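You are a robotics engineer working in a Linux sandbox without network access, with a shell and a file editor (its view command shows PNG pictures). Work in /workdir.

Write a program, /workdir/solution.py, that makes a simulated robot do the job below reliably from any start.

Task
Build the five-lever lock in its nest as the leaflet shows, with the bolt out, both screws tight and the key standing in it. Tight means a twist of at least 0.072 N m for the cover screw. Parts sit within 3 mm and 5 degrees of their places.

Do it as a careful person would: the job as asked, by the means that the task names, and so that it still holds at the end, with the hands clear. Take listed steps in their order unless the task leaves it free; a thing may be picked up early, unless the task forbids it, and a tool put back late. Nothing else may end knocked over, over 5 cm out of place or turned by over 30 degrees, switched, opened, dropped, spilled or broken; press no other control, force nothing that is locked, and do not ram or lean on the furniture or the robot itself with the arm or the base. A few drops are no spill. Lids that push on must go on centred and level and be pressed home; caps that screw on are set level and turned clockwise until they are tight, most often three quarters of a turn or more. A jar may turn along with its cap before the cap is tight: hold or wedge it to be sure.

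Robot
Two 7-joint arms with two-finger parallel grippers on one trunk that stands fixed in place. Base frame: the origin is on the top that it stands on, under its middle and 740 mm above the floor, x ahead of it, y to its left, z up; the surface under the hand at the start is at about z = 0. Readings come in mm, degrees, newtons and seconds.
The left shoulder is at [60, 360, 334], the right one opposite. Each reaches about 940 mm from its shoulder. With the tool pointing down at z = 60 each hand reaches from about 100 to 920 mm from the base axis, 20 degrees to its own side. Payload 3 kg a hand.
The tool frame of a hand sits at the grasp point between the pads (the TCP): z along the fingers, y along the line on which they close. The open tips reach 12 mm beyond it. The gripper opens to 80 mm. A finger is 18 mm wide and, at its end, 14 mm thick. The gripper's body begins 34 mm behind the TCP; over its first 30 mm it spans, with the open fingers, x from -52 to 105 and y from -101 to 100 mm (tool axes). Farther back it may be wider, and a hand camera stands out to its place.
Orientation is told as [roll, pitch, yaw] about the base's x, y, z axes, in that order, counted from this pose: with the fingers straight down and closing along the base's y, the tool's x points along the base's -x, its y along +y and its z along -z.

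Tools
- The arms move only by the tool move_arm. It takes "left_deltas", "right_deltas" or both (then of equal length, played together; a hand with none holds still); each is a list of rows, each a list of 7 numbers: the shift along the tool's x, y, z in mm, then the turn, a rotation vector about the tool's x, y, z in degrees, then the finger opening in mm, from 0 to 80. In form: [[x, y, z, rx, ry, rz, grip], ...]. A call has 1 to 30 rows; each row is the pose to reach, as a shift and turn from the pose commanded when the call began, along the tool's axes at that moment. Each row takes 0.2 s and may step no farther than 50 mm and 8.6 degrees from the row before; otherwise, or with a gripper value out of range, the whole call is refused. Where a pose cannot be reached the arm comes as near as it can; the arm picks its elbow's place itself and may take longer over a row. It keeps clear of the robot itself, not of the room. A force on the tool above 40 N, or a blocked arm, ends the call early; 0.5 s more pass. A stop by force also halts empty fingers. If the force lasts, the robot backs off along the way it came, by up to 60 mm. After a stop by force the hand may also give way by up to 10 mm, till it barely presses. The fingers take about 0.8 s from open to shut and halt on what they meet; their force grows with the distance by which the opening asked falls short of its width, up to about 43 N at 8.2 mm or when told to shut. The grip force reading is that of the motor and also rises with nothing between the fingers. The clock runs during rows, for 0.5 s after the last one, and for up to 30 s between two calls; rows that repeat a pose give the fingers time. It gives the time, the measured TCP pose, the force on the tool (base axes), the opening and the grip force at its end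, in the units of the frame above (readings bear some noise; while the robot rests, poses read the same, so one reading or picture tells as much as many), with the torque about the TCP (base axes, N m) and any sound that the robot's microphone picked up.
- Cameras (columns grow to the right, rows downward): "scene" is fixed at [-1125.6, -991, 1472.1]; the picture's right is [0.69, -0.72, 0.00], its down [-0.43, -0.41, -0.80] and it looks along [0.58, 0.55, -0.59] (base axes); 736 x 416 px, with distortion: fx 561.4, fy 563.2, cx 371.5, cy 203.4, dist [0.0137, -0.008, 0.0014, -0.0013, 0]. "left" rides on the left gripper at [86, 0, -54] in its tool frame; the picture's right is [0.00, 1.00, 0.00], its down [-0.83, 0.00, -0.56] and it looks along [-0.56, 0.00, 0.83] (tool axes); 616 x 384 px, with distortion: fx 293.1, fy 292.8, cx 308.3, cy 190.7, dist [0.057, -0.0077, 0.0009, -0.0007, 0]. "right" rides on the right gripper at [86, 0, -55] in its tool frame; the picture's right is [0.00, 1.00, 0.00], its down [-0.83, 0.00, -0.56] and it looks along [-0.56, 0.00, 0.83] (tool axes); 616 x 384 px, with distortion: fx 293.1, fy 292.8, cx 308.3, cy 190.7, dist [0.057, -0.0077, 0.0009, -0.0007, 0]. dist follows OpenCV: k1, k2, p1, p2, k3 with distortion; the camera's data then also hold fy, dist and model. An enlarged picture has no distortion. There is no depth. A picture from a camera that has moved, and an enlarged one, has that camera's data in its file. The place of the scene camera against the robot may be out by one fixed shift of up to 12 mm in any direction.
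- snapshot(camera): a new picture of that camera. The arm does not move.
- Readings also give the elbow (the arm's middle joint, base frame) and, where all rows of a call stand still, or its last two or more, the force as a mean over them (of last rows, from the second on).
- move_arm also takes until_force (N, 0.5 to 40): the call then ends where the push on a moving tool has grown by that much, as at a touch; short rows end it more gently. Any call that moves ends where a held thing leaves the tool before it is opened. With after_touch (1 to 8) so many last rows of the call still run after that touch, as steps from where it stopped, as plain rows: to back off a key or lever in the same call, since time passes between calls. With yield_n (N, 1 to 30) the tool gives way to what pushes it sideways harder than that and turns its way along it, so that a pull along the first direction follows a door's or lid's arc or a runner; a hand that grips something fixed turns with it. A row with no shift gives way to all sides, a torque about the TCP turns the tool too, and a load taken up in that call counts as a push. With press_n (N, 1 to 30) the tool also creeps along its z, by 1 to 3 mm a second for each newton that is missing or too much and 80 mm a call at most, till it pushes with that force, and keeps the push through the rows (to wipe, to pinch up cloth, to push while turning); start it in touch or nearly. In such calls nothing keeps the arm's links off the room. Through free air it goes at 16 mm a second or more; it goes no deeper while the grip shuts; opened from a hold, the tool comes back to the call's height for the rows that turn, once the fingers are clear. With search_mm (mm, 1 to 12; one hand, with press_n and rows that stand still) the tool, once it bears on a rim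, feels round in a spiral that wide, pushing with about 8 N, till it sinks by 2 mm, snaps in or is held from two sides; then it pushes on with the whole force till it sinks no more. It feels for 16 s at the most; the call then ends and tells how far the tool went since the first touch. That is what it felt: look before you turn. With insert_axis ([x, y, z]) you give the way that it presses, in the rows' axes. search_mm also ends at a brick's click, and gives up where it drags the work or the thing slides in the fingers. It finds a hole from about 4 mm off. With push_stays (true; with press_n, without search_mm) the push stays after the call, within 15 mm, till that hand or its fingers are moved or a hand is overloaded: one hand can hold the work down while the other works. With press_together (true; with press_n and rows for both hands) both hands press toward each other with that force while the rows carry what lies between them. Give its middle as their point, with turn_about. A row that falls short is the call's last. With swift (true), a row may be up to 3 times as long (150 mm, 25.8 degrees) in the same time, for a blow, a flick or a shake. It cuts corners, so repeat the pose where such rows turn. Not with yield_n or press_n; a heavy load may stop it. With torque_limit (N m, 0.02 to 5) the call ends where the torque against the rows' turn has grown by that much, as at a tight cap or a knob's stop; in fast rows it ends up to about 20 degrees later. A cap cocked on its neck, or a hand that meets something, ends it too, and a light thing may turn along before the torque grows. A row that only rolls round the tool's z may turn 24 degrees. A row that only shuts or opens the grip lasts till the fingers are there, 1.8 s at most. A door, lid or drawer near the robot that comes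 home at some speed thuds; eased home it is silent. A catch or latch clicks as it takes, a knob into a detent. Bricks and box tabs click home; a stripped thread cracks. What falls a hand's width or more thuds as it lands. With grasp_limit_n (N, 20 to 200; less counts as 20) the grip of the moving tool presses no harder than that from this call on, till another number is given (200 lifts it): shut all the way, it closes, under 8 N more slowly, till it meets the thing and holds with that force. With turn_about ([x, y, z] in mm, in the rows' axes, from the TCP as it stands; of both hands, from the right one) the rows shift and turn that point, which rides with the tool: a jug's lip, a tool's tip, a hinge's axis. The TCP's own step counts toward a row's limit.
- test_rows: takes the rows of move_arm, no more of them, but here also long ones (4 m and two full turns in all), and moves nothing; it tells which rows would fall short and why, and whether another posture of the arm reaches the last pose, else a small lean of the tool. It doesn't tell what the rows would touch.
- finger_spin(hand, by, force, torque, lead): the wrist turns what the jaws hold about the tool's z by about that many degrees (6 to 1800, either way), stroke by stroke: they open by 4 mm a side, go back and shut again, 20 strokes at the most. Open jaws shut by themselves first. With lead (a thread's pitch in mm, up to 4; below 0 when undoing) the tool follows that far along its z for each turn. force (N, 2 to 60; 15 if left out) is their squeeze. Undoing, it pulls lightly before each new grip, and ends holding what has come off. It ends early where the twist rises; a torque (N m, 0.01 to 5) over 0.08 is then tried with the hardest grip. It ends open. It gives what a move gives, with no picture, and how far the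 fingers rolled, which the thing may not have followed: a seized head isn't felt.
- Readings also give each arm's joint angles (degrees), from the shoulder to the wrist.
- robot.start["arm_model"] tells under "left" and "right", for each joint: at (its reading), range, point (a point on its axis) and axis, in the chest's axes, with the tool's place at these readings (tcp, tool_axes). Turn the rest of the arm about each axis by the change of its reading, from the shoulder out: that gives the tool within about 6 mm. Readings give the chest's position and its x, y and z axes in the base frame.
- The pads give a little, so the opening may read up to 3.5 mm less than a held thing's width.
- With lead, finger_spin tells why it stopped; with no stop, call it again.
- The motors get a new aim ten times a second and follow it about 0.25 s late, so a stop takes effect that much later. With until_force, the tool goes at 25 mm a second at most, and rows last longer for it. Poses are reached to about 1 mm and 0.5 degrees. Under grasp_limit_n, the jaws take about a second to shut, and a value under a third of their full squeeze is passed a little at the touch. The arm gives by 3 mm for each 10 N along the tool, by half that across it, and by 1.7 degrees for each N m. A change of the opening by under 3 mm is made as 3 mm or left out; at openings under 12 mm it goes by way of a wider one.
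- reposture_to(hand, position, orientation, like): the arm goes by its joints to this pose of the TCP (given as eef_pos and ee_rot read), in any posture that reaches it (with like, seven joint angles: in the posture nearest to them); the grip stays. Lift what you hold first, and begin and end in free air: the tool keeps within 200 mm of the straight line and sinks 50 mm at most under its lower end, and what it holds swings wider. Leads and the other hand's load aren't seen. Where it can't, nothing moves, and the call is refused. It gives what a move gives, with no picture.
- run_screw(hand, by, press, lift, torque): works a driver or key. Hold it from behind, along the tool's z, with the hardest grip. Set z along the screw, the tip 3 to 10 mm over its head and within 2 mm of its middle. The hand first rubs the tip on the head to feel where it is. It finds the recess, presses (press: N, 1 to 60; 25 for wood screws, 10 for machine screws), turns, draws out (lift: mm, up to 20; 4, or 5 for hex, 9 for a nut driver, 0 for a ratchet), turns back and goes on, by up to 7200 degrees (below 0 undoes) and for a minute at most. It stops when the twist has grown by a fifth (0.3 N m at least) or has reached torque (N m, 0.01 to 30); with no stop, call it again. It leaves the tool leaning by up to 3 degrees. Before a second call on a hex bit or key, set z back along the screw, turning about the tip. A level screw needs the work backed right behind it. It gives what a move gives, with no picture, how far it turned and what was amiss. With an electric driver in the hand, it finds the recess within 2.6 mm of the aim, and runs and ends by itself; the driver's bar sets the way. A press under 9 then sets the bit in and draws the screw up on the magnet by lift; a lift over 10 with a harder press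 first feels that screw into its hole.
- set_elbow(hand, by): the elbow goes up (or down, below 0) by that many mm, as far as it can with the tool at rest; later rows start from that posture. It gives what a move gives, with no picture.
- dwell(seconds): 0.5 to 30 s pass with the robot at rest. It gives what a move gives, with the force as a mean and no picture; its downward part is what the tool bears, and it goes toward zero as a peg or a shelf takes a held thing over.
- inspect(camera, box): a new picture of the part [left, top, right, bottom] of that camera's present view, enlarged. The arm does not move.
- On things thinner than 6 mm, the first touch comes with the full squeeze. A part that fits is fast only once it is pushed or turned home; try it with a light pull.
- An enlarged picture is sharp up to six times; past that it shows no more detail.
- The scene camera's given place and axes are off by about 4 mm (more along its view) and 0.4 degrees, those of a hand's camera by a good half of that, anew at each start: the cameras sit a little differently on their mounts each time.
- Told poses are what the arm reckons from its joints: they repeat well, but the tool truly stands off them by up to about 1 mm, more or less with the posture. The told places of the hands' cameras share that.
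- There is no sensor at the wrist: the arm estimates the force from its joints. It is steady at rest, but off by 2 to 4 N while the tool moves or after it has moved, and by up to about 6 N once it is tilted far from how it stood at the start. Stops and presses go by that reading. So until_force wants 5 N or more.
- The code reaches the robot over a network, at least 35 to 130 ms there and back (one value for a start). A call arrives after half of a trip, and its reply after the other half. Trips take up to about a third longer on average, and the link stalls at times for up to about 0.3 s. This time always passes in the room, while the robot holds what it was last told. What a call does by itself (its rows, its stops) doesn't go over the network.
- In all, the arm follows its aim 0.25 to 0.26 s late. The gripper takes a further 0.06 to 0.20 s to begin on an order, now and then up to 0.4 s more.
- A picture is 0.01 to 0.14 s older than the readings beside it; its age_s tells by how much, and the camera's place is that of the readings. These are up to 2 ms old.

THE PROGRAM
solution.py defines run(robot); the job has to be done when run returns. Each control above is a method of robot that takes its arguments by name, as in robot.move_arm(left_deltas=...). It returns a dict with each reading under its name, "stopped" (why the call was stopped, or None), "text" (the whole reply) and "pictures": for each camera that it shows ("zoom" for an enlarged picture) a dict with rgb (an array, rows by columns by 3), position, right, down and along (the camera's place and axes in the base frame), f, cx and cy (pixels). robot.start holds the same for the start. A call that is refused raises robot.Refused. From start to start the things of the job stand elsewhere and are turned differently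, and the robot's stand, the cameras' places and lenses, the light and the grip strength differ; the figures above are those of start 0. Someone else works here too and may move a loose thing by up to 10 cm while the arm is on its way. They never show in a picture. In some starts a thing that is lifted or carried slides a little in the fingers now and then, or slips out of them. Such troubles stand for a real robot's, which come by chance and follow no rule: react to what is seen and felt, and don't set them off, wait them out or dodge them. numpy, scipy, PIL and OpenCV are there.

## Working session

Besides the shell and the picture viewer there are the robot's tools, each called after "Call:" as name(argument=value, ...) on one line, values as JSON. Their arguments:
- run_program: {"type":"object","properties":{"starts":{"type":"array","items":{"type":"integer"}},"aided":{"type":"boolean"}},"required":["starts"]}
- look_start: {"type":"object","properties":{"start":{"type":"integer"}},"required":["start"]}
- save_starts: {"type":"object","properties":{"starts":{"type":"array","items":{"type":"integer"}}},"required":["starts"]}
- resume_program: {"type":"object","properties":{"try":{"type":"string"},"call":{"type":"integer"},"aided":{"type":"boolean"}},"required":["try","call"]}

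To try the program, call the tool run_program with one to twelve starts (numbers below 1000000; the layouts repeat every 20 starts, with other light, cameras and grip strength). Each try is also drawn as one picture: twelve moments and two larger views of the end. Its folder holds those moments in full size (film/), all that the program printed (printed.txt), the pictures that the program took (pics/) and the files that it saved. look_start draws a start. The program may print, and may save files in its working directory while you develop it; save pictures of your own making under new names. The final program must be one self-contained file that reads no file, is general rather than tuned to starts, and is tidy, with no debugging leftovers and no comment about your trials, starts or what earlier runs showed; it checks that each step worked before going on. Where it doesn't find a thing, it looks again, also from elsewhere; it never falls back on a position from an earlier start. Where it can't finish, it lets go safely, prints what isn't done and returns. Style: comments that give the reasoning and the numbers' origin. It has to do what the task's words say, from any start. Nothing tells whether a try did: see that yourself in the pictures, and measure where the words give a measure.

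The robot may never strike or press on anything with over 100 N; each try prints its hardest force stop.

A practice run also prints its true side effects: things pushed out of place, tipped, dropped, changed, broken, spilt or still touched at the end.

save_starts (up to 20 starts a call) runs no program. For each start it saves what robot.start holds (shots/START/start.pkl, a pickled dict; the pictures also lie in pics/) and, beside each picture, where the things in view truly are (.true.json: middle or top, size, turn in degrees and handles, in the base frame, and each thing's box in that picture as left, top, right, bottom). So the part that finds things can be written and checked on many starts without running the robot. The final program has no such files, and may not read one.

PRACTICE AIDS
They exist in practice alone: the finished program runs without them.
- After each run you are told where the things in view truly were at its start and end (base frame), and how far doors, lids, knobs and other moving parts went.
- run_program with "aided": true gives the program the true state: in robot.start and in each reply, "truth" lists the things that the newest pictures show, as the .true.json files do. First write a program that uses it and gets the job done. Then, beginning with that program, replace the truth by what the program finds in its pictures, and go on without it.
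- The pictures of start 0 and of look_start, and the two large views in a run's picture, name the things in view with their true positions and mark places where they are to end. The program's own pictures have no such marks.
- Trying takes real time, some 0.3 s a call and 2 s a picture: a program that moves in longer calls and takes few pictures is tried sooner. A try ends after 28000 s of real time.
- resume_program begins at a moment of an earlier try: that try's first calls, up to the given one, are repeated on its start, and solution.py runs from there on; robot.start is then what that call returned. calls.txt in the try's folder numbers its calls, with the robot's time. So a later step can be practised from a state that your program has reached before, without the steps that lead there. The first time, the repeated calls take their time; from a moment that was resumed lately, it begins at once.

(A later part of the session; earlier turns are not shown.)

View /workdir/dev/m2.png

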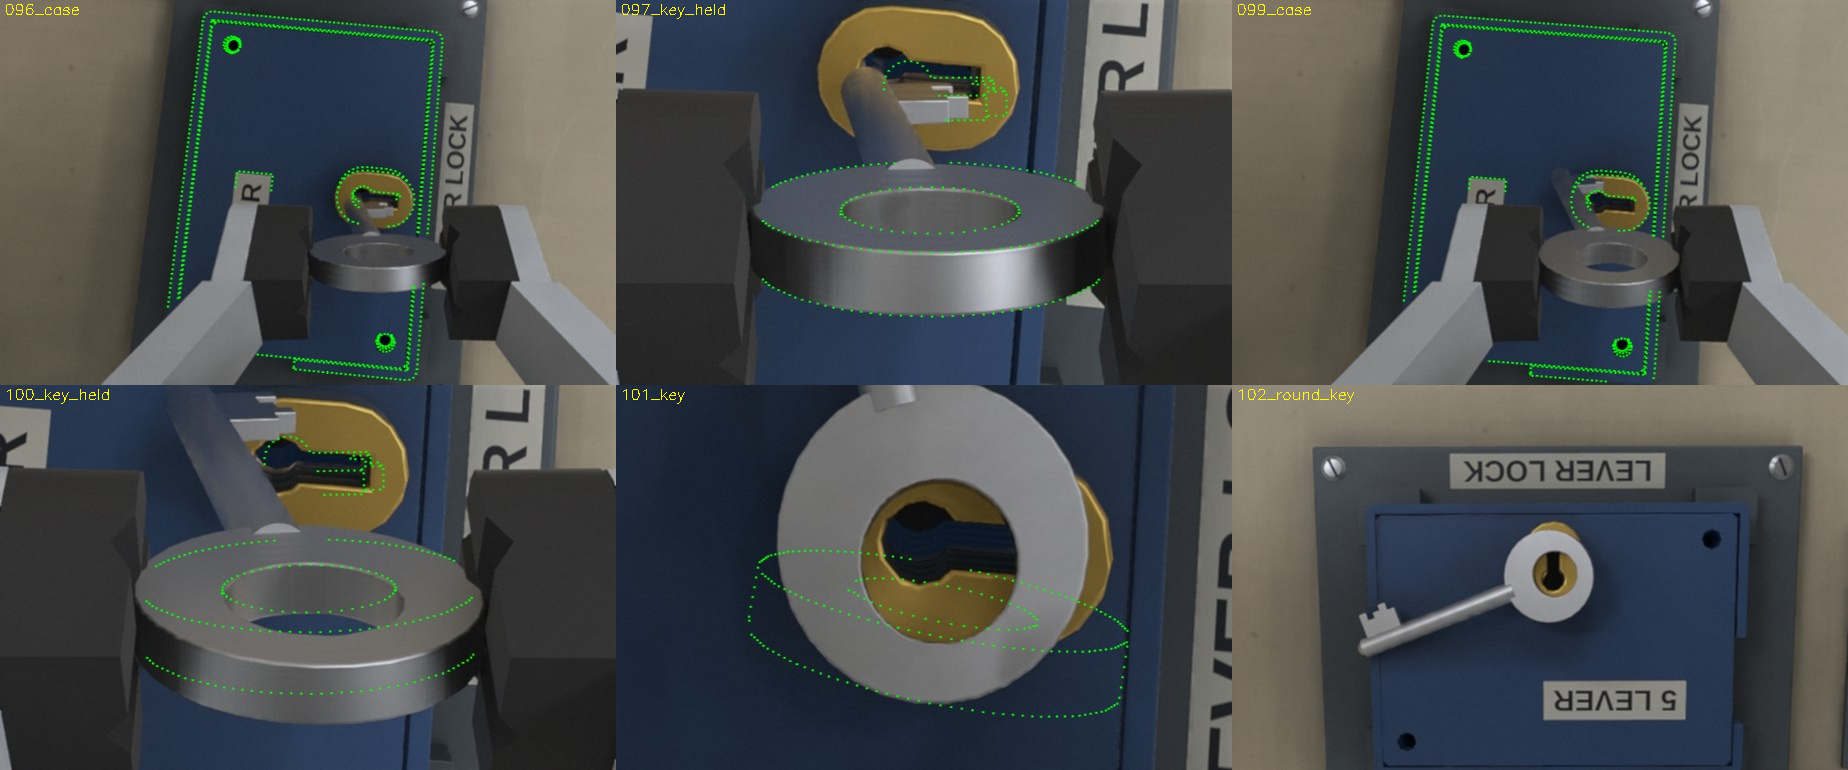

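```bash
cd /workdir && wc -l src/*.py && cat dev/final.sh && cat dev/mk.sh && grep -n "^class \|^def \|^    def " src/70_job.py
```

```text
   102 src/10_geom.py
   349 src/20_shapes.py
   295 src/30_vision.py
   345 src/40_room.py
   301 src/50_hand.py
   509 src/60_find.py
   720 src/70_job.py
  2621 total
#!/bin/bash
# final build: the sources without their #DEV lines
cd /workdir; cat src/[1-7]*.py | grep -v '#DEV$' > solution.py; python3 -m py_compile solution.py; python3 dev/lint.py solution.py
#!/bin/bash
# dev build: sources with their #DEV lines, and the helpers
cd /workdir; cat src/[1-7]*.py dev/devkit.py "$@" > solution.py; python3 -m py_compile solution.py
11:class Job(Workplace):
14:    def __init__(self, robot):
25:    def opening_for(self, plan, part, G):
42:    def takes_too(other, G, opening):
50:    def hover(part, G):
54:    def first_look(self, hand, part, hover, opening):
68:    def entry(self, part, goal):
73:    def plans(self, part, goals):
110:    def room_at_goal(self, plan, part, P):
115:    def plan(self, part, goals):
129:    def route(self, plan, part, G):
134:    def cost_from(self, part, T, goals):
141:    def spare_place(self, part):
153:    def spare_goals(self, part, flats, onward):
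164:    def pick(self, part, plan):
214:    def measure(self, hand, hold):
240:    def arrive(self, hand, part, goal):
260:    def put_down(self, part, plan):
270:    def put_in(self, part, plan):
288:    def tool_for(self, plan, part, goal):
304:    def seat(hand, P, beyond):
316:    def peck(hand, P):
337:    def release(hand):
344:    def confirm(self, hand, part):
355:    def shift_aside(self, part):
365:    def ways_out(self, part, goals):
387:    def presses(self, spot, part=None):
405:    def slide(self, part, hand, T, opening, strokes, press):
420:    def drags(self, part, goals):
451:    def drag(self, part, goals):
461:    def rub_in(self, cover):
476:    def square_up(self, key):
495:    def carry(self, part, plan):
511:    def recover(self):
528:    def back_off(self, hand):
537:    def bring(self, part):
551:    def build_in(self, part, task):
575:    def lying_on(self, part):
586:    def head_view(self, hand, screw, above):
602:    def turning_hand(self, screw):
618:    def tighten(self, screw):
649:    def strokes(hand, start, swing, count, testing=False):
669:    def recess(view, screw):
676:    def run(self):
696:    def last_look(self):
713:def run(robot):
```

```bash
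cd /workdir && sed -n 1,365p src/70_job.py
```

```text
# ----------------------------------------------------------------------------------------------
# The job
# ----------------------------------------------------------------------------------------------

# One grasp: sign tells which pad takes which side of the hold, pitch how far the tool leans.
Plan = collections.namedtuple('Plan', 'hand hold sign pitch goal cost')
TRIES = 30  # for each step; it takes several to find a lost part, drag it clear and turn it over
ON_HEAD = 13.6  # the TCP over the cover: the fingertips are 1.6 mm above it and have 1.4 mm of a seated head's side


class Job(Workplace):
    """The leaflet's steps, and how the parts are moved for them."""

    def __init__(self, robot):
        super().__init__(robot)
        self.tried = collections.Counter()  # a cost on what has been tried before, so that the next try differs
        self.misses = 0  # grasps in a row that failed
        # Both screws are started before either is tightened, so that the cover can still give way to the second.
        self.todo = [('put in', part) for part in self.parts]
        self.todo[-1:-1] = [('tighten', screw) for screw in self.screws]
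        self.todo.append(('check', self.bolt))

    # -- planning a grasp

    def opening_for(self, plan, part, G):
        """The widest opening that leaves the fingers room at G, and that room."""
        high = raised(G, part.sink + 1.8)  # the tips may stop on what the part lies on
        beside = inv(part.pose) @ high
        shut = self.room.clearance(plan.hand.body(high, plan.hold.width), part) + 1  # no wall between pad and part
        options = []
        for more in (14, 9) if plan.hold.skew else (14, 9, 5, 3):
            opening = max(plan.hold.width + more, 14)
            room = min(shut, self.room.clearance(plan.hand.body(high, opening), part)) if shut > 0 else shut
            if room > 0 and part.shape.distance(apply(beside, hand_skin(round(opening))[:, :3])).min() < 0.2:
                room = -1  # another piece of the part itself is in the way
            if room > 0 and any(self.takes_too(other, G, opening) for other in self.beneath(part)):
                room = -1
            options.append((min(room, 2) + more / 14, opening, room))
        return max(options)[1:]

    @staticmethod
    def takes_too(other, G, opening):
        """Whether the jaws would also shut on this lever under the one at G; not if a fingertip comes down on it."""
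        pad, aside = apply(G, PAD[PAD[:, 1] == 0]), np.arange(-opening / 2 - 14, opening / 2 + 14)
        tips = pad[pad[:, 2] < pad[:, 2].min() + 0.5].mean(0) + aside[:, None] * G[:3, 1]
        on = np.abs(aside[other.shape.distance(apply(inv(other.pose), tips)) < 1])
        return len(on) > 0 and on.max() < opening / 2 + 2.5

    @staticmethod
    def hover(part, G):
        """The pose over G at which the fingertips are 20 mm above the part."""
        return raised(G, part.top() - apply(G, PAD)[:, 2].min() + 20)

    def first_look(self, hand, part, hover, opening):
        """A pose beside the hover, for a second line of sight that the fingers don't block."""
        ahead, aside = np.cross(hover[:3, 1], Z), hover[:3, 1]
        points = apply(part.pose, part.shape.points[::7])

        def cost(T):
            a, b = ((U @ hand.mount)[:3, 3] - part.middle() for U in (T, hover))
            parallax = math.degrees(math.atan2(np.linalg.norm(np.cross(a, b)), a @ b))
            return (hand.strain(T) + self.crowding(hand, T) - 10 * hand.sees(T, points, opening)
                    + max(0, 10 - parallax) + max(0, 12 - self.room.clearance(hand.body(T, opening))))

        ways = (45, 0, 15), (0, 40, 15), (0, -40, 15), (-35, 0, 15), (20, 30, 15), (20, -30, 15), (0, 0, 45)
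        return min((shift(*(a * ahead + b * aside + c * Z)) @ hover for a, b, c in ways), key=cost)

    def entry(self, part, goal):
        """How far above the goal a carried part arrives: 6 mm over all that stands round it."""
        top, least = (RIM, part.entry + 3) if self.in_lock(goal) else (0, 0)
        return max(top + 6 - part.bottom(goal), least)

    def plans(self, part, goals):
        """All ways to bring the part to one of the goals (pose, cost) in a single grasp, the best first.

        Each comes with the tool's pose G at the grasp; P is its pose at the goal.
        """
        queue, count = [], itertools.count()
        grasps = itertools.product(enumerate(part.holds), (1, -1), enumerate(part.pitches))
        for (rank, hold), sign, (order, pitch) in grasps:
            if abs((part.pose[:3, :3] @ hold.axis)[2]) > 0.55 or abs(pitch) > hold.steepest:
                continue
            G = grasp(part, hold, sign, pitch)
            for hand in self.hands:
                cost = 1.5 * rank + 0.3 * order + hand.strain(G) + apart(hand.aim, G)[0] / 1000
                cost += self.crowding(hand, G) + self.tried[part, hand, hold, sign]
                queue.append((cost, next(count), Plan(hand, hold, sign, pitch, None, None), G, None))
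        heapq.heapify(queue)
        # Clearance takes time to work out, so each part of the cost is added only when a plan comes up.
        while queue and queue[0][0] < math.inf:
            cost, _, plan, G, P = heapq.heappop(queue)
            hand = plan.hand
            if plan.cost is not None:
                yield plan, G
                continue
            room = self.opening_for(plan, part, G)[1] if P is None else self.room_at_goal(plan, part, P)
            cost += max(0, 3 - room)
            if room > 0.3 and P is not None:
                heapq.heappush(queue, (cost, next(count), plan._replace(cost=cost), G, P))
            elif room > 0.3:
                for goal, extra in goals:
                    P = goal @ inv(part.pose) @ grasp(part, plan.hold, plan.sign, plan.pitch, shut=True)
                    leaning = lean(P @ DOWN)
                    allowed = leaning < 62 and not plan.hold.skew if self.in_lock(goal) else leaning < 78
                    if allowed and abs(P[2, 1]) < 0.5:
                        twist = abs(hand.polar(P)[3] - hand.polar(G)[3])
                        extra += hand.strain(P) + twist / 200 + max(0, leaning - 50) / 10
                        heapq.heappush(queue, (cost + extra, next(count), plan._replace(goal=goal), G, P))

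    def room_at_goal(self, plan, part, P):
        """The room round the hand once it has let go; the pads give by 1 mm in all, and they may just touch."""
        opening = plan.hold.width - 1 + part.slack
        return self.room.clearance(plan.hand.body(raised(P, part.let_go + 0.5), opening, loaded=False), part) + 1

    def plan(self, part, goals):
        """The best plan that the controller agrees with."""
        barred = set()  # grasps that are out of reach, whatever the goal
        for plan, G in itertools.islice((way for way in self.plans(part, goals) if way[0][:4] not in barred), 24):
            P = plan.goal @ inv(part.pose) @ G  #DEV
            hand, opening = plan.hand, self.opening_for(plan, part, G)[0]
            log('  plan', part.name, plan.hand.side, 'hold', plan.hold.point, 'pitch', plan.pitch, 'yaw', round(heading(G @ DOWN)), '->', round(heading(P @ DOWN)), 'lean', round(lean(P @ DOWN)), 'cost %.1f' % plan.cost, 'room %.1f %.1f' % (self.opening_for(plan, part, G)[1], self.room_at_goal(plan, part, P)), '' if self.in_lock(plan.goal) else to_six(plan.goal))  #DEV
            route = [self.first_look(hand, part, self.hover(part, G), opening), *self.route(plan, part, G)]
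            if self.reaches(hand, route, opening):
                return plan
            if not self.reaches(hand, route[:3], opening):
                barred.add(plan[:4])
        return None

    def route(self, plan, part, G):
        """The tool's rough way from above the grasp G to the goal."""
        hover, P = self.hover(part, G), plan.goal @ inv(part.pose) @ G
        return [hover, G, *plan.hand.arc_way(hover, raised(P, self.entry(part, plan.goal)), 0, 80), P]

    def cost_from(self, part, T, goals):
        """What the best plan would cost if the part lay at T."""
        pose, part.pose = part.pose, T
        cost = next((plan.cost for plan, _ in self.plans(part, goals)), 30)
        part.pose = pose
        return cost

    def spare_place(self, part):
        """The middle of the nearest patch of bench with room for the part and the fingers."""
        ring = np.array([(x, y, 1) for r in (0.5, 1) for x, y in arc(0, 0, r * (part.shape.ball[1] + 25), n=16)])

        def worth(place):
            # The hand's body reaches 110 mm to the sides, and only the tall things come up to it.
            room = min(thing.shape.distance(apply(inv(thing.pose), place + ring)).min() - 90 * (thing in self.tall)
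                       for thing in self.room.things if thing.pose is not None and thing is not part)
            return min(room, 30) - np.linalg.norm(place - part.middle()) / 30

        return max((np.array([x, y, 0.0]) for x in range(160, 461, 30) for y in range(-330, 331, 30)), key=worth)

    def spare_goals(self, part, flats, onward):
        """Ways to put the part down on the bench, each with the cost of taking it on from there to the onward goals."""
        place, goals = self.spare_place(part), []
        for flat, yaw in itertools.product(flats, range(0, 360, 30)):
            spot = frame(place) @ turn(rz=yaw) @ shift(*-apply(flat, part.shape.ball[0])[:2])
            cost = self.cost_from(part, spot @ flat, onward)
            goals += [(spot @ T, cost + tilt / 20) for T, tilt in part.set_downs(flat)]
        return goals

    # -- moving a part

    def pick(self, part, plan):
        """Measure the part from two sides, since it may have been moved meanwhile, then grasp and lift it."""
        hand, hold = plan.hand, plan.hold

        def aim():
            G = grasp(part, hold, plan.sign, plan.pitch)
            opening, room = self.opening_for(plan, part, G)
            if room < 0 or hand.strain(G) == math.inf:
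                raise Trouble('the %s needs another grasp' % part.name)
            return G, opening

        G, opening = aim()
        self.travel(hand, self.first_look(hand, part, self.hover(part, G), opening), opening)
        self.limber(hand, self.route(plan, part, G))
        part.sure = False
        fit = self.closer(hand, part, [part.pose], 14, (3, 3, 1.5, 1.5, 1.5, 5), 180 if part in self.screws else 10)
        if fit is None or fit.quality < SEEN:
            raise Trouble('the %s is not where it was' % part.name)
        turned = apart(part.pose, part.tidied(fit.pose))[1] > 20
        part.pose, part.sure = part.tidied(fit.pose), True
        if turned:
            raise Trouble('the %s lies another way round' % part.name)
        hand.go(self.hover(part, aim()[0]))
        part.sure = False
        fit = self.stereo(hand, part, fit)
        if fit is None:
            raise Trouble('the %s is not where it was' % part.name)
        self.accept(part, fit)
        G, opening = aim()
        hover = self.hover(part, G)
        hand.move(hover, openings=opening)
        hand.settle(raised(G, min(12, hover[2, 3] - G[2, 3] - 18)), min(0.9, (opening - hold.width) / 7))
        part.sure = False
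        enough = max(part.sink + 2, hold.below - 2.5)  # the tips may stop on what it lies on, or hold it less deep
        short = hand.lower(G[2, 3], 3, enough)
        if short > enough:
            raise Trouble('the fingers met something above the %s' % part.name)
        if hand.reply['stopped']:
            hand.rise(0.3)
        # Shutting centres the part and squares it to the pads.
        held = inv(hand.pose) @ part.pose
        point, axis = apply(held, hold.point), held[:3, :3] @ hold.axis * plan.sign
        square = frame(point * (1, 0, 1), Rotation.align_vectors([Y], [axis])[0].as_matrix()) @ frame(-point)
        hand.grip(0, grasp_limit_n=part.squeeze)
        show(hand, '  grip short %.1f off %s' % (short, (inv(G) @ hand.pose)[:3, 3]))  #DEV
        if not -3.5 < hand.gap - hold.width < 1.5 or hand.gap < 1:
            raise Trouble('the fingers did not shut on the %s' % part.name)
        hand.part, hand.held, hand.took, hand.grip_width = part, square @ held, hand.pose, hand.gap
        hand.rise(hover[2, 3] - G[2, 3] - 5, 10)

    def measure(self, hand, hold):
        """See how the part sits in the fingers now; return whether it shows."""
        part, shape = hand.part, hand.part.shape
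        view = hand.look(apply(hand.pose @ hand.held, shape.points), 6)
        guess, screens = view.tool @ hand.held, self.room.screens(part)
        point = apply(guess, hold.point)
        x, _, z = apply(inv(view.tool), point) - hand.mount[:3, 3]
        about = frame(point, view.tool[:3, :3]) @ turn(ry=math.degrees(math.atan2(x, z)))  # z along the line of sight
        # One picture tells distance poorly, so that is kept from before the grasp unless the part has slid.
        fit = refine([view], shape, guess, (1, 0.5, 0.1, 1.5, 3, 1.5), screens=screens, about=about)
        guesses = [about @ shift(z=dz) @ turn(ry=a) @ inv(about) @ guess for dz in {0, -part.doubt, part.doubt}
                   for a in (0, -4, 4, -8, 8, -14, 14, -22, 22)]
        guesses += [guess @ frame(hold.point) @ turn(*(a * axis)) @ inv(frame(hold.point))
                    for axis in part.rolls for a in range(-30, 31, 3)]
        peaks = scan(view, shape, guesses, 8, max(part.cell / 3, 1 / view.scale(point)), 4, plane=about)
        spread = 2, 0.5, 0.1 + 0.7 * part.doubt, 2, 5, 2
        slides = (refine([view], shape, T, spread, screens=screens, about=about) for _, T in peaks)
        # However it has slid, it is still between the pads.
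        slid = best(slid for slid in slides if abs(apply(inv(about) @ slid.pose, hold.point)[1]) < 2.5) or fit
        if slid.quality > fit.quality + 0.06:
            fit = slid
        keep(view, part.name + ' held', fit, screens, 'change %s slid q %.2f %s' % (to_six(inv(about) @ fit.pose @ inv(guess) @ about), slid.quality, to_six(inv(about) @ slid.pose @ inv(guess) @ about)))  #DEV
        if fit.quality > 0.4:
            hand.held = inv(view.tool) @ fit.pose
        return fit.quality > 0.4

    def arrive(self, hand, part, goal):
        """Bring the part over its place in the lock, measuring the case on the way; return the corrected goal.

        It takes two views to tell the distance, and from straight above the cover would hide the whole case.
        """
        arrival, wide = raised(goal @ inv(hand.held), self.entry(part, goal)), 85 if part is self.cover else 40
        sides = [raised(arrival @ shift(y=y), 15) for y in (-wide, wide)]
        sides.sort(key=lambda T: hand.strain(T) + apart(hand.aim, T)[0] / 100)
        sides = [T for T in sides if hand.strain(T) < math.inf and self.has_room(hand, [T], hand.gap, 5, part)]
        *firsts, last = sides if sides and part is self.cover else sides[:1] + [arrival]
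        views = []
        for T in firsts:
            self.travel(hand, T)
            views.append(self.case_view(hand))
        self.travel(hand, last)
        goal = self.refit_case(hand, *views) @ goal
        if last is not arrival:
            self.travel(hand, raised(goal @ inv(hand.held), self.entry(part, goal)))
        return goal

    def put_down(self, part, plan):
        """Set the part on the bench."""
        hand = plan.hand
        P = plan.goal @ inv(hand.held)
        self.travel(hand, raised(P, self.entry(part, plan.goal)))
        level = self.tool_for(plan, part, plan.goal)
        P = P if level is None else level  # a part that has slid too far to be set down level is let go as it is
        hand.settle(raised(P, 4), 2)
        hand.lower(P[2, 3] - 2)

    def put_in(self, part, plan):
        """Lower the part into its place in the lock; where it catches, measure again and start anew."""
        hand, goal = plan.hand, plan.goal
        for enough in (1.3, 1.3, 2.2):  # the last time, the look afterwards has to decide
            goal = self.arrive(hand, part, goal)
            P = self.tool_for(plan, part, goal)
            if P is None:
                raise Trouble('the %s has slid too far in the fingers' % part.name)
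            hand.settle(raised(P, part.entry), 0.45)
            P = raised(P, part.let_go)
            if self.peck(hand, P) if part in self.screws else self.seat(hand, P, 0 if part.let_go else 1) < enough:
                if part is self.bolt:  # all the way out, till the end of its slot meets the pivot
                    hand.play(steps(hand.aim, shift(*(0.5 * Z - 2 * goal[:3, 0])) @ hand.aim, 0.5), until_force=6)
                    show(hand, '  drawn')  #DEV
                return
            hand.rise(P[2, 3] + self.entry(part, goal) - hand.aim[2, 3], 5)
        raise Trouble('the %s does not go into its place' % part.name)

    def tool_for(self, plan, part, goal):
        """Go over the tool's pose that brings the part, as it sits in the fingers now, to the goal.

        Returns that pose, or None if the part has slid so far that there is none.
        """
        hand = plan.hand
        seen = self.measure(hand, plan.hold)
        P = part.nearest_goal(goal, hand.pose @ hand.held) @ inv(hand.held)
        if not seen or self.room_at_goal(plan, part, P) < -1.5:
            return None
        arrival = raised(P, self.entry(part, goal))
        if apart(hand.aim, arrival)[0] > 3 or apart(hand.aim, arrival)[1] > 2:
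            hand.go(arrival, 10)
        return P

    @staticmethod
    def seat(hand, P, beyond):
        """Bring the tool down to P, feeling round for the way if the load catches; return how far it fell short."""
        if hand.lower(P[2, 3] - beyond, enough=1.3 + beyond) > 1.3 + beyond:
            log('  seat caught', (hand.pose - P)[:3, 3])  #DEV
            hand.feel_in()
        miss = (P - hand.pose)[:3, 3]
        log('  seat off', -miss)  #DEV
        if miss[2] > -1.3 and np.hypot(*miss[:2]) > 2:  # feeling round has dragged it along
            hand.move(shift(*miss[:2], 1) @ hand.aim, 2)
        return -miss[2]

    @staticmethod
    def peck(hand, P):
        """A screw that is dragged tips over in the fingers, so its hole is found by pecking; return whether it is in.

        The hole catches the tip from 1 mm off.  Most pecks lie along the line of sight, which is least
        sure.  On the cover the tip stops 3 to 4.5 mm short; in the hole it goes on till a fingertip
        meets the cover, and the screw drops the rest of the way once it is let go.
        """
        ahead, aside, highest = np.cross(P[:3, 1], Z), P[:3, 1], 0
        for a, b in ((0, 0), (1.5, 0), (-1.5, 0), (3, 0), (-3, 0),
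                     (0.7, 1.2), (0.7, -1.2), (-0.7, 1.2), (-0.7, -1.2), (4.5, 0), (-4.5, 0)):
            if highest:
                hand.rise(P[2, 3] + 6.5 - hand.pose[2, 3])
                hand.settle(raised(shift(*(a * ahead + b * aside)) @ P, 6.5), 0.4)
            short = hand.lower(P[2, 3] - 1, enough=2) - 1
            log('  peck', (a, b), 'off', (hand.pose - P)[:3, 3])  #DEV
            if short < np.clip(highest - 1, 2.6, 3.2):
                return True
            highest = max(highest, short)
        return False

    @staticmethod
    def release(hand):
        """Let go, and rise till the fingertips are 25 mm above the part."""
        part, hand.part = hand.part, None
        part.pose, part.sure = hand.pose @ hand.held, False
        hand.grip(max(hand.gap + part.slack, 14))
        hand.rise(part.top() - apply(hand.pose, PAD)[:, 2].min() + 25, 10)

    def confirm(self, hand, part):
        """Look whether the part that was just let go lies in its place."""
        goal = part.resting(self.case.pose)
        fit = self.closer(hand, part, [goal, raised(goal, 3)], 3, (1, 1, 1, 1.5, 1.5, 3), 5)
        if fit and fit.quality > SEEN:
            log('  placed', part.name, 'off', to_six(inv(goal) @ fit.pose))  #DEV
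            part.pose = fit.pose
            part.sure = part.is_home(self.case.pose, fit.pose)
        if not part.sure:
            raise Trouble('the %s does not look seated' % part.name)

    def shift_aside(self, part):
        """Put the part down in the open, the right way up if there is room to swing it, or else as it lies."""
        goals = self.spare_goals(part, part.flats, part.goals(self.case.pose))
        lying = max(part.rests, key=lambda rest: rest[2, :3] @ part.pose[2, :3])
        plan = self.misses < 3 and (self.plan(part, goals) or self.plan(part, self.spare_goals(part, [lying], goals)))
        if plan:
            self.carry(part, plan)
        else:
            self.drag(part, goals)

    def ways_out(self, part, goals):
```

```bash
cd /workdir && sed -n 365,720p src/70_job.py
```

```text
    def ways_out(self, part, goals):
        """Level shifts (cost, angle, step) that the part can slide; the cost is that of taking it on to a goal."""
        def room(T):
            return self.room.clearance(padded(apply(T, part.shape.points), 0), part)

        start, ways = raised(part.pose, 1.2), []
        up = part.pose[:3, :3] @ max((rest[2, :3] for rest in part.rests), key=lambda up: up @ part.pose[2, :3])
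        for angle in range(0, 360, 30):
            way, cost = turn(rz=angle)[:3, 0], 30
            slope = np.clip(-up @ way, 0, 0.4)  # it rides up what it leans on
            ways.append((cost + 3 * self.tried[part, angle] + 5, angle, 12 * way))  # where it can't slide, it may turn
            for length in range(3, 55, 3):
                T = shift(*(length * way + min(length * slope, 6) * Z)) @ start
                if room(T) < min(room(start), 0) - 0.3:
                    break
                if length in (6, 12, 21, 36, 54):
                    for _ in range(3):  # it drops off the edge of what it lies on
                        T = raised(T, -max(room(T), 0))
                    cost = 0.3 * cost + 0.7 * self.cost_from(part, T, goals)  # it may get only part of the way
                    ways.append((cost + 3 * self.tried[part, angle] - length / 100, angle, length * way))
        return ways

    def presses(self, spot, part=None):
        """Hands, their poses and openings with a fingertip on this spot of the bench or of a part; the best first.

        With the jaws wide open, one fingertip reaches into places that the hand as a whole can't get over.
        """
        options = []
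        for pitch, ahead in ((0, 0), (0, -5), (0, 5), (25, 0), (32, 0), (39, 0), (46, 0), (53, 0)):
            tool = tool_pose((0, 0, 0), pitch=pitch)
            pad = apply(tool, PAD[PAD[:, 1] == 0])
            tool = frame(-pad[pad[:, 2] < pad[:, 2].min() + 0.1].mean(0)) @ tool
            yaws = np.arange(0, 360, 7.5 if pitch else 30)
            for hand, yaw, aside in itertools.product(self.hands, yaws, (0, -7, 7, -46, 46, -51, 51)):
                T = frame(spot) @ turn(rz=yaw) @ shift(ahead, aside) @ tool
                cost = hand.strain(T) + self.crowding(hand, T) + pitch / 20 + abs(ahead) / 15 + abs(aside) / 30
                options.append((cost + apart(hand.aim, T)[0] / 1000, hand, T, 80 if abs(aside) > 7 else 0))
        return ((hand, T, opening) for cost, hand, T, opening in sorted(options, key=lambda option: option[0])
                if cost < 10 and self.has_room(hand, [raised(T, 1.2)], opening, 1, part))

    def slide(self, part, hand, T, opening, strokes, press):
        """For each stroke, touch down with the tool at T, press so many mm deeper (1.5 make 5 N), and make it."""
        above = self.hover(part, T)
        self.travel(hand, above, opening)
        for stroke in strokes:
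            hand.settle(raised(T, 10), 0.7)
            if hand.lower(T[2, 3] - 4, enough=7) < 7:
                show(hand, '  pressed')  #DEV
                start = raised(hand.pose, -press)
                end = shift(*stroke) @ start
                hand.play([start, *steps(start, end, min(2, np.linalg.norm(stroke) / 5)), end], until_force=12)
                show(hand, '  slid')  #DEV
            hand.rise(10, 10)
        hand.rise(above[2, 3] - hand.aim[2, 3], 10)

    def drags(self, part, goals):
        """The ways to move a part with a fingertip that the controller agrees with, the best first.

        The finger presses on its top.  A screw tends to roll from under it, so that is pushed from behind
        where there is room, with the fingertip 1 mm above the bench.
        """
        points, middle = apply(part.pose, part.shape.points), part.middle()
        top = points[np.argmax(points[:, 2] - 0.3 * np.hypot(*(points - middle)[:, :2].T))]

        @functools.lru_cache(maxsize=None)
        def poses(angle):
            if angle is None:
                return dict(enumerate(itertools.islice(self.presses(top, part), 50)))
            way = turn(rz=angle)[:3, 0]
            x, y, _ = middle + (((points - middle) @ way).min() - 11) * way
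            behind = self.room.first_hit((x, y, max(points[:, 2].min(), 0) + 1), (x, y, 0))
            return dict(enumerate(itertools.islice(self.presses(behind), 50)))

        ways = self.ways_out(part, goals)
        options = [(cost + 5, angle, step, None) for cost, angle, step in ways]
        if part in self.screws:  # the finger starts some 5 mm behind it
            options += [(cost, angle, step * (1 + 5 / np.linalg.norm(step)), angle) for cost, angle, step in ways]
        for _, angle, step, side in sorted(options, key=lambda option: option[0]):
            for i, (hand, T, opening) in list(poses(side).items()):
                track = [shift(*(share * step + 1.2 * Z)) @ T for share in (1, 0.7, 0.4)]
                if self.has_room(hand, track, opening, 1, part) and all(self.crowding(hand, U) < 10 for U in track):
                    end = shift(*step) @ T
                    if self.reaches(hand, [self.hover(part, T), T, end, raised(end, 120)], opening):
                        yield angle, (hand, T, opening, [step], 1.5 if side is None else -1)
                    del poses(side)[i]

    def drag(self, part, goals):
        """Move a part that can't be grasped where it lies to where it can."""
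        self.misses, part.sure = 0, False
        angle, stroke = next(self.drags(part, goals), (None, None))
        if stroke is None:
            raise Trouble('no hand can grasp the %s' % part.name)
        log('  drag', part.name, stroke[0].side, stroke[3], 'from', stroke[1][:3, 3], 'yaw', round(heading(stroke[1] @ DOWN)), 'lean', round(lean(stroke[1] @ DOWN)), stroke[2], stroke[4])  #DEV
        self.tried[part, angle] += 1
        self.slide(part, *stroke)

    def rub_in(self, cover):
        """Slide the cover to and fro under the fingertips, beside its label, and return the hand that did it.

        It has only 0.4 mm of play, so one edge often stays up on the rim when it is let go; this drops it in.
        """
        for hand, T, opening in itertools.islice(self.presses(apply(cover.pose, (25, 10, 2.4)), cover), 10):
            if self.reaches(hand, [self.hover(cover, T), T], opening):
                diagonals = [(3, 3, 0), (-3, -3, 0), (3, -3, 0), (-3, 3, 0)]
                self.slide(cover, hand, T, opening, diagonals @ self.case.pose[:3, :3].T, 0.8)
                hand.grip(80)
                cover.pose = cover.resting(self.case.pose)
                self.refit_case(hand)
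                return hand
        raise Trouble('no hand can press the cover home')

    def square_up(self, key):
        """Pinch the faces of the key's bow, which turns it straight; its keyhole leaves it over 5 degrees of play."""
        key.pose, key.sure = key.resting(self.case.pose), False
        poses = [grasp(key, key.faces, sign, pitch) for pitch in (10, -10, 30, -30) for sign in (1, -1)]
        for hand, G in sorted(itertools.product(self.hands, poses), key=lambda option: option[0].strain(option[1])):
            if self.reaches(hand, [self.hover(key, G), G], 24):
                log('  square up', hand.side, heading(G @ DOWN), lean(G @ DOWN))  #DEV
                self.travel(hand, self.hover(key, G), 24)
                G = self.refit_case(hand) @ G
                hand.settle(self.hover(key, G), 0.5)
                if hand.lower(G[2, 3], 3, 2) > 2:
                    raise Trouble('the fingers met something above the key')
                hand.grip(0, grasp_limit_n=20)
                show(hand, '  pinched')  #DEV
                hand.grip(24)
                hand.go(self.hover(key, G), 10)
                return
        raise Trouble('no hand can turn the key straight')

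    def carry(self, part, plan):
        """One grasp from beginning to end."""
        self.tried[part, plan.hand, plan.hold, plan.sign] += 0.7
        self.misses += 1
        self.pick(part, plan)
        self.misses = 0
        practice_drop(self, part, plan)  #DEV
        if self.in_lock(plan.goal):
            self.put_in(part, plan)
            self.release(plan.hand)
            self.confirm(self.rub_in(part) if part is self.cover else plan.hand, part)
        else:
            self.put_down(part, plan)
            self.release(plan.hand)
            part.sure = any(part.pose[2, :3] @ rest[2, :3] > 0.99 for rest in part.rests)

    def recover(self):
        """Get the hands empty and clear after a mishap.  A load goes back to where it was, or else straight down."""
        for hand in self.hands:
            with contextlib.suppress(Trouble):
                if hand.part:
                    self.travel(hand, raised(hand.took, 35))
            with contextlib.suppress(Trouble):
                if hand.part:
                    hand.lower(hand.took[2, 3] - 2, 4)
            with contextlib.suppress(Trouble):
                if hand.part:
                    self.release(hand)
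            if hand.pose[2, 3] < 110 or hand.halted:
                if hand.opening < hand.gap + 2:
                    hand.grip(max(hand.gap + 6, 14))
                self.back_off(hand)

    def back_off(self, hand):
        """Lift a hand.  Close to the robot itself it may have to go outward for that."""
        for x, y in ((0, 0), (50, 0), (50, 50 * hand.sign), (100, 0)):
            way = steps(hand.aim, shift(x, y, 45) @ hand.aim, 10)
            if (x == 0 or self.has_room(hand, way, hand.gap, 3)) and hand.can_follow(way):
                hand.play(way)
                return
        hand.move(raised(hand.aim, 45), 10)

    def bring(self, part):
        """Take the part into the lock, or else to where it is easier to grasp."""
        burden, goals = self.lying_on(part), part.goals(self.case.pose)
        plan = not burden and self.misses < 3 and self.plan(part, goals)
        if plan and plan.cost > 7:  # two easy grasps are surer than a hard one
            detour = self.plan(part, self.spare_goals(part, part.flats, goals))
            plan = detour if detour and detour.cost + 1 < plan.cost else plan
        if burden and not burden.sure:
            self.locate(burden)
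        elif plan:
            self.carry(part, plan)
        else:
            self.shift_aside(burden or part)

    def build_in(self, part, task):
        """Work at a step till the part is seen in its place, and tight if that is the task."""
        for _ in range(TRIES):
            try:
                for hand in self.hands:
                    self.unwind(hand)
                if not part.sure:
                    self.locate(part)
                if part is self.key and part.is_askew(self.case.pose):
                    self.square_up(part)
                    continue
                if not part.is_home(self.case.pose, part.pose):
                    self.bring(part)
                if part.is_home(self.case.pose, part.pose):
                    if task == 'tighten':
                        self.tighten(part)
                    return
            except Trouble as trouble:
                print(trouble)
                self.recover()
                if part.pose is None:
                    break
        raise Trouble('could not %s the %s' % (task, part.name))

    def lying_on(self, part):
        """A screw that lies on this part, if there is one."""
        for screw in self.screws:
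            if screw is not part and screw.pose is not None and screw not in self.done:
                below = apply(inv(part.pose), [np.r_[screw.middle()[:2], part.pose[2, 3] + 1]])
                if part.shape.distance(below)[0] < 1:
                    return screw
        return None

    # -- the screws

    def head_view(self, hand, screw, above):
        """Fit the head of a standing screw from the pose above; return its height over the cover and the picture."""
        hand.settle(above, 1)
        self.refit_case(hand)
        hole = self.case.pose @ screw.hole
        view = hand.look([apply(hole, (0, 0, 4))], 12)
        screens = self.room.screens(*self.screws)
        fit = best(refine([view], HEAD, raised(hole, z), (0.3, 0.3, 1.5, 1, 1, 0.1), (0.8, 0.5, 0.35, 0.3), screens)
                   for z in range(8))
        keep(view, 'head', fit, screens, 'off %s' % to_six(inv(hole) @ fit.pose))  #DEV
        if fit.quality < SEEN:
            screw.sure = False
            raise Trouble('the %s is not seen in its hole' % screw.name)
        screw.pose = fit.pose
        return (inv(hole) @ fit.pose)[2, 3], view

    def turning_hand(self, screw):
        """A hand, its pose at the start of a stroke, and the longest stroke (degrees) that it has room for."""
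        place, options = apply(self.case.pose @ screw.hole, (0, 0, ON_HEAD)), []
        for hand, yaw, swing in itertools.product(self.hands, range(-180, 180, 15), (167, 119, 71)):  # 7, 5 or 3 rows
            poses = [tool_pose(place, yaw=yaw - a) for a in np.linspace(0, swing, 6)]
            twists = [hand.polar(T)[3] for T in poses]
            if np.ptp(twists) < 180:
                cost = max(map(hand.strain, poses)) + (167 - swing) / 40 + abs(np.mean(twists) + 45) / 200
                options.append((cost + apart(hand.aim, poses[0])[0] / 500, hand, poses, swing))
        for cost, hand, poses, swing in sorted(options, key=lambda option: option[0]):
            if (cost < math.inf and self.has_room(hand, [raised(T, 6) for T in poses], 18, 5, screw)
                    and self.reaches(hand, [raised(poses[0], 35), *poses], 18)):
                log('  tighten', hand.side, 'yaw', heading(poses[0] @ DOWN), 'swing', swing, 'cost', cost)  #DEV
                return hand, poses[0], swing
        raise Trouble('no hand can turn the %s' % screw.name)

    def tighten(self, screw):
        """Turn a standing screw home with the fingers.

        The pads slip on the head at about 0.006 N m for each N of grip, and the grip is 21 N or more.  So a
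        seated head that stays put under them bears well over the 0.072 N m that is asked.
        """
        hand, start, swing = self.turning_hand(screw)
        above = raised(start, 35)
        self.travel(hand, above, 18)
        height, view = self.head_view(hand, screw, above)
        start = frame(apply(screw.pose, (0, 0, ON_HEAD - height)), start[:3, :3])
        stalls = 0
        while stalls < 4:
            # M5 has a pitch of 0.8 mm.  A few degrees too many do no harm, since the pads then just slip.
            start = self.strokes(hand, start, swing, math.ceil(np.clip(height / 0.8 * 360 + 150, 1, 1400) / swing))
            before, (height, view) = height, self.head_view(hand, screw, above)
            if height < 1.2:
                # The test: had the head followed a turn of 45 degrees, its cross would look quite different.
                first = self.recess(view, screw)
                self.strokes(hand, start, 45, 1, testing=True)
                height, view = self.head_view(hand, screw, above)
                cross = first[12:-12, 12:-12]
                likeness = cv2.matchTemplate(self.recess(view, screw), cross, cv2.TM_CCOEFF_NORMED).max()
                log('  likeness %.2f' % likeness)  #DEV
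                keep_image('recess', np.hstack([first, self.recess(view, screw)]))  #DEV
                if likeness > 0.9:
                    return
            stalls += height > before - 0.5
        raise Trouble('the %s does not go in' % screw.name)

    @staticmethod
    def strokes(hand, start, swing, count, testing=False):
        """Shut on a head, turn clockwise, open and turn back, so many times; return the start, centred on the head."""
        grip, limit = (0, 28) if testing else (3.5, 200)  # the opening that is asked for, and the squeeze's limit
        hand.settle(raised(start, 8), 1)
        hand.settle(start, 0.5)
        centre, n = hand.aim, math.ceil(swing / 23.9)  # a row that only rolls may turn by 24 degrees
        offset = start @ inv(centre)
        for _ in range(count):
            turned = [centre @ turn(rz=swing * i / n) @ shift(z=0.4 * i / n) for i in range(n + 1)]
            done = hand.play(turned, grip, grasp_limit_n=limit)
            show(hand, '  stroke')  #DEV
            if not done or not 5.5 < hand.gap < 10.5:  # the head is 9.2 mm wide, and the pads give by up to 3.5
                raise Trouble('the fingers lost the head of the screw')
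            # A head that is gripped off centre pulls the tool aside, by twice that much after half a turn.
            pull = shift(*0.4 * (hand.pose - turned[-1])[:2, 3])
            hand.aim, centre = turned[-1], pull @ centre
            hand.play([hand.aim] + [pull @ T for T in turned[::-1]], 16)
        return offset @ centre

    @staticmethod
    def recess(view, screw):
        """The top of the head as seen from straight above, 10 px a mm."""
        x, y = np.mgrid[-4.2:4.21:0.1, -4.2:4.21:0.1]
        return view.colours(view.project(apply(screw.pose, (0, 0, 4.2)) + np.dstack([x, y, 0 * x]))).mean(2)

    # -- all of it

    def run(self):
        self.survey()
        while self.todo:
            task, part = self.todo[0]
            if skipped(part) and task != 'check': self.todo.pop(0); continue  #DEV
            log('=====', task, part.name, 't', self.left.robot_time())  #DEV
            checkpoint(self, part.name)  #DEV
            if practice(self, part, task): continue  #DEV
            if task == 'check':
                self.last_look()
            else:
                self.build_in(part, task)
            self.done.add(part)
            if part is self.cover:  # from here on, case and cover are seen as one, and nothing under the cover
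                self.case.shape, self.bolt.shape = SHUT_CASE, BOLT_HEAD
                for thing in (*self.levers, self.curtain, self.cover):
                    self.room.things.remove(thing)
            print('done: %s the %s' % (task, part.name))
            self.todo.pop(0)

    def last_look(self):
        """From well above, so that the hands end clear, check that the bolt is still out."""
        for hand in self.hands:
            self.unwind(hand)
        hand = self.vantage(self.case.middle(), 230)
        if hand:
            self.refit_case(hand)
            # Two rows of points, 3 mm to either side of where its end belongs; only the inner one is on brass.
            rows = apply(self.bolt.resting(self.case.pose), [[(x, y, 18) for y in range(-9, 10)] for x in (-54, -60)])
            view = hand.look(np.concatenate(rows), 20)
            red, _, blue = np.log(np.median(view.colours(view.project(rows)), 1) + 5).T
            inner, outer = red - blue
            log('  bolt end %.2f %.2f' % (inner, outer))  #DEV
            if inner < outer + 0.4:
                raise Trouble('the bolt is not out')


def run(robot):
    job = Job(robot)
    try:
        job.run()
    except Trouble as trouble:
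        print(trouble)
        job.recover()
        print('not done:', ', '.join('%s the %s' % (task, part.name) for task, part in job.todo))
```

```bash
cd /workdir && grep -n "class Key" -A70 src/60_find.py | head -130; grep -n "def stereo" -A45 src/60_find.py; grep -n "def feel_in" -B22 -A25 src/50_hand.py
```

```text
236:    def stereo(self, hand, part, first, doubt=12):
237-        """Add a view from the hand's new place to the first fit, whose height may be off by doubt mm.
238-
239-        Returns None if the part isn't there.
240-        """
241-        shape, middle = part.shape, part.shape.ball[0]
242-        ray = apply(first.pose, middle) - first.views[0].eye[:3, 3]
243-        heights = sorted(np.arange(-doubt, doubt + 0.1, 0.75), key=abs)
244-        guesses = [shift(*(ray * dz / ray[2])) @ first.pose for dz in heights]
245-        view = hand.look(np.concatenate([apply(T, shape.points) for T in guesses[-2:]]), 6)
246-        views, screens = first.views + [view], self.room.screens(part)
247-        T = part.tidied(max(guesses, key=lambda T: part.likeness(view, T)))
248-        about = frame(apply(T, middle))
249-        fit = part.fit(views, T, ANYHOW, screens)
250-        # Small tilts are measured poorly, and a part lies flat more likely than not.
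251-        up = max((rest[2, :3] for rest in part.rests), key=lambda up: up @ T[2, :3])
252-        flat = about @ frame(axes=Rotation.align_vectors([Z], [T[:3, :3] @ up])[0].as_matrix()) @ inv(about) @ T
253-        flat = part.fit(views, flat, (2, 2, 2, 0.25, 0.25, 4), screens)
254-        fit = flat if flat.quality > fit.quality - 0.04 else fit
255-        keep(view, part.name + ' stereo', fit, screens, 'flat' if fit is flat else 'TILTED (flat %.2f)' % flat.quality)  #DEV
256-        if fit.quality < SEEN or self.is_other(part, fit.pose, 6):
257-            return None
258-        # Two views tell the height to 0.9 mm, what it lies on to 0.6 mm; and nothing is sunk into what it lies on.
259-        gap, ray = self.room.gap_under(part, fit.pose), apply(fit.pose, middle) - view.eye[:3, 3]
260-        error = min(0, part.bottom(fit.pose) + 0.8)
261-        if fit is flat and -8 < gap < 2.5:
262-            error = min(0.65 * gap, gap + 0.9)
263-        fit.pose = part.tidied(shift(*(-error * ray / ray[2])) @ fit.pose)
264-        return fit
265-
266-    def beneath(self, part):
267-        """The levers that this lever lies on."""
268-        points = apply(part.pose, part.shape.points[::5]) - 2 * Z
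269-        return [other for other in self.levers if part in self.levers and other is not part and other.pose is not None
270-                and other.shape.distance(apply(inv(other.pose), points)).min() < 1]
271-
272-    def accept(self, part, fit):
273-        """Note where a part is, and with the same pictures also the loose levers under it."""
274-        part.pose, part.sure = fit.pose, True
275-        for other in set(self.beneath(part)) - self.done:
276-            screens = self.room.screens(other)
277-            mask = fit.views[-1].between_edges([(part.shape, part.pose)])
278-            peaks = scan(fit.views[-1], other.shape, spun(other.shape, other.pose, 0.6, 15), 12, 0.6, 5, mask)
279-            guesses = [other.pose] + [T for _, T in peaks]
280-            under = best(other.fit(fit.views, T, (2, 2, 0.5, 0.2, 0.2, 3), screens) for T in guesses)
281-            keep(fit.views[-1], other.name + ' under', under, screens, 'change %s' % to_six(inv(other.pose) @ under.pose))  #DEV
205-        self.go(T, 10)
206-        for _ in range(4):
207-            miss = T[:3, 3] - self.pose[:3, 3]
208-            if np.hypot(*miss[:2]) <= within:
209-                break
210-            log('      settle', miss)  #DEV
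211-            self.go(shift(*(0.7 * miss)) @ self.aim)
212-
213-    def lower(self, z, pace=2.0, enough=math.inf):
214-        """Go straight down till the TCP is at z or something is touched; return how far it fell short.
215-
216-        The force reading wavers, so after a touch more than enough mm short it goes on while it gains ground.
217-        """
218-        while True:
219-            before = self.pose[2, 3]
220-            end = raised(self.aim, z - before)
221-            near = raised(end, np.clip(before - z, 0, 3))  # a fingertip meets the bench hard unless it creeps
222-            self.play(steps(self.aim, near, pace) + steps(near, end, 1), until_force=6)
223-            if self.pose[2, 3] - z < enough or self.pose[2, 3] > before - 0.7:
224-                break
225-        return self.pose[2, 3] - z
226-
227:    def feel_in(self):
228-        """Press down lightly and feel round till what is held sinks in."""
229-        down = [float(v) for v in -self.aim[2, :3]]
230-        self.play([self.aim] * 3, press_n=8, search_mm=3, insert_axis=down)
231-        show(self, '   felt')  #DEV
232-        self.aim = self.pose
233-
234-    def reposture(self, joints, T):
235-        """Go by the joints to the pose T in this posture.  Near the other arm that is refused, and nothing moves."""
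236-        yaw, pitch, roll = Rotation.from_matrix((T @ DOWN)[:3, :3]).as_euler('ZYX', degrees=True).tolist()
237-        with contextlib.suppress(Trouble):
238-            self.read(self.call('reposture_to', hand=self.side, position=T[:3, 3].tolist(),
239-                                orientation=[roll, pitch, yaw], like=joints.tolist()))
240-            self.aim = T
241-        if self.reply['stopped'] or apart(self.aim, self.pose)[0] > 2.5:
242-            self.aim = self.pose
243-
244-    # -- looking
245-
246-    def sees(self, T, points, opening):
247-        """The share of these points that the camera would see with the tool at T."""
248-        P = apply(inv(T), points)
249-        Q = apply(inv(self.mount), P)
250-        inside = (np.abs(self.focal * Q[:, :2] / Q[:, 2:]) < self.picture_size / 2 - 15).all(1)
251-        return (inside & ~jaws_shape(round(opening)).hides(P, self.mount[:3, 3], -0.9)).mean()
252-
```

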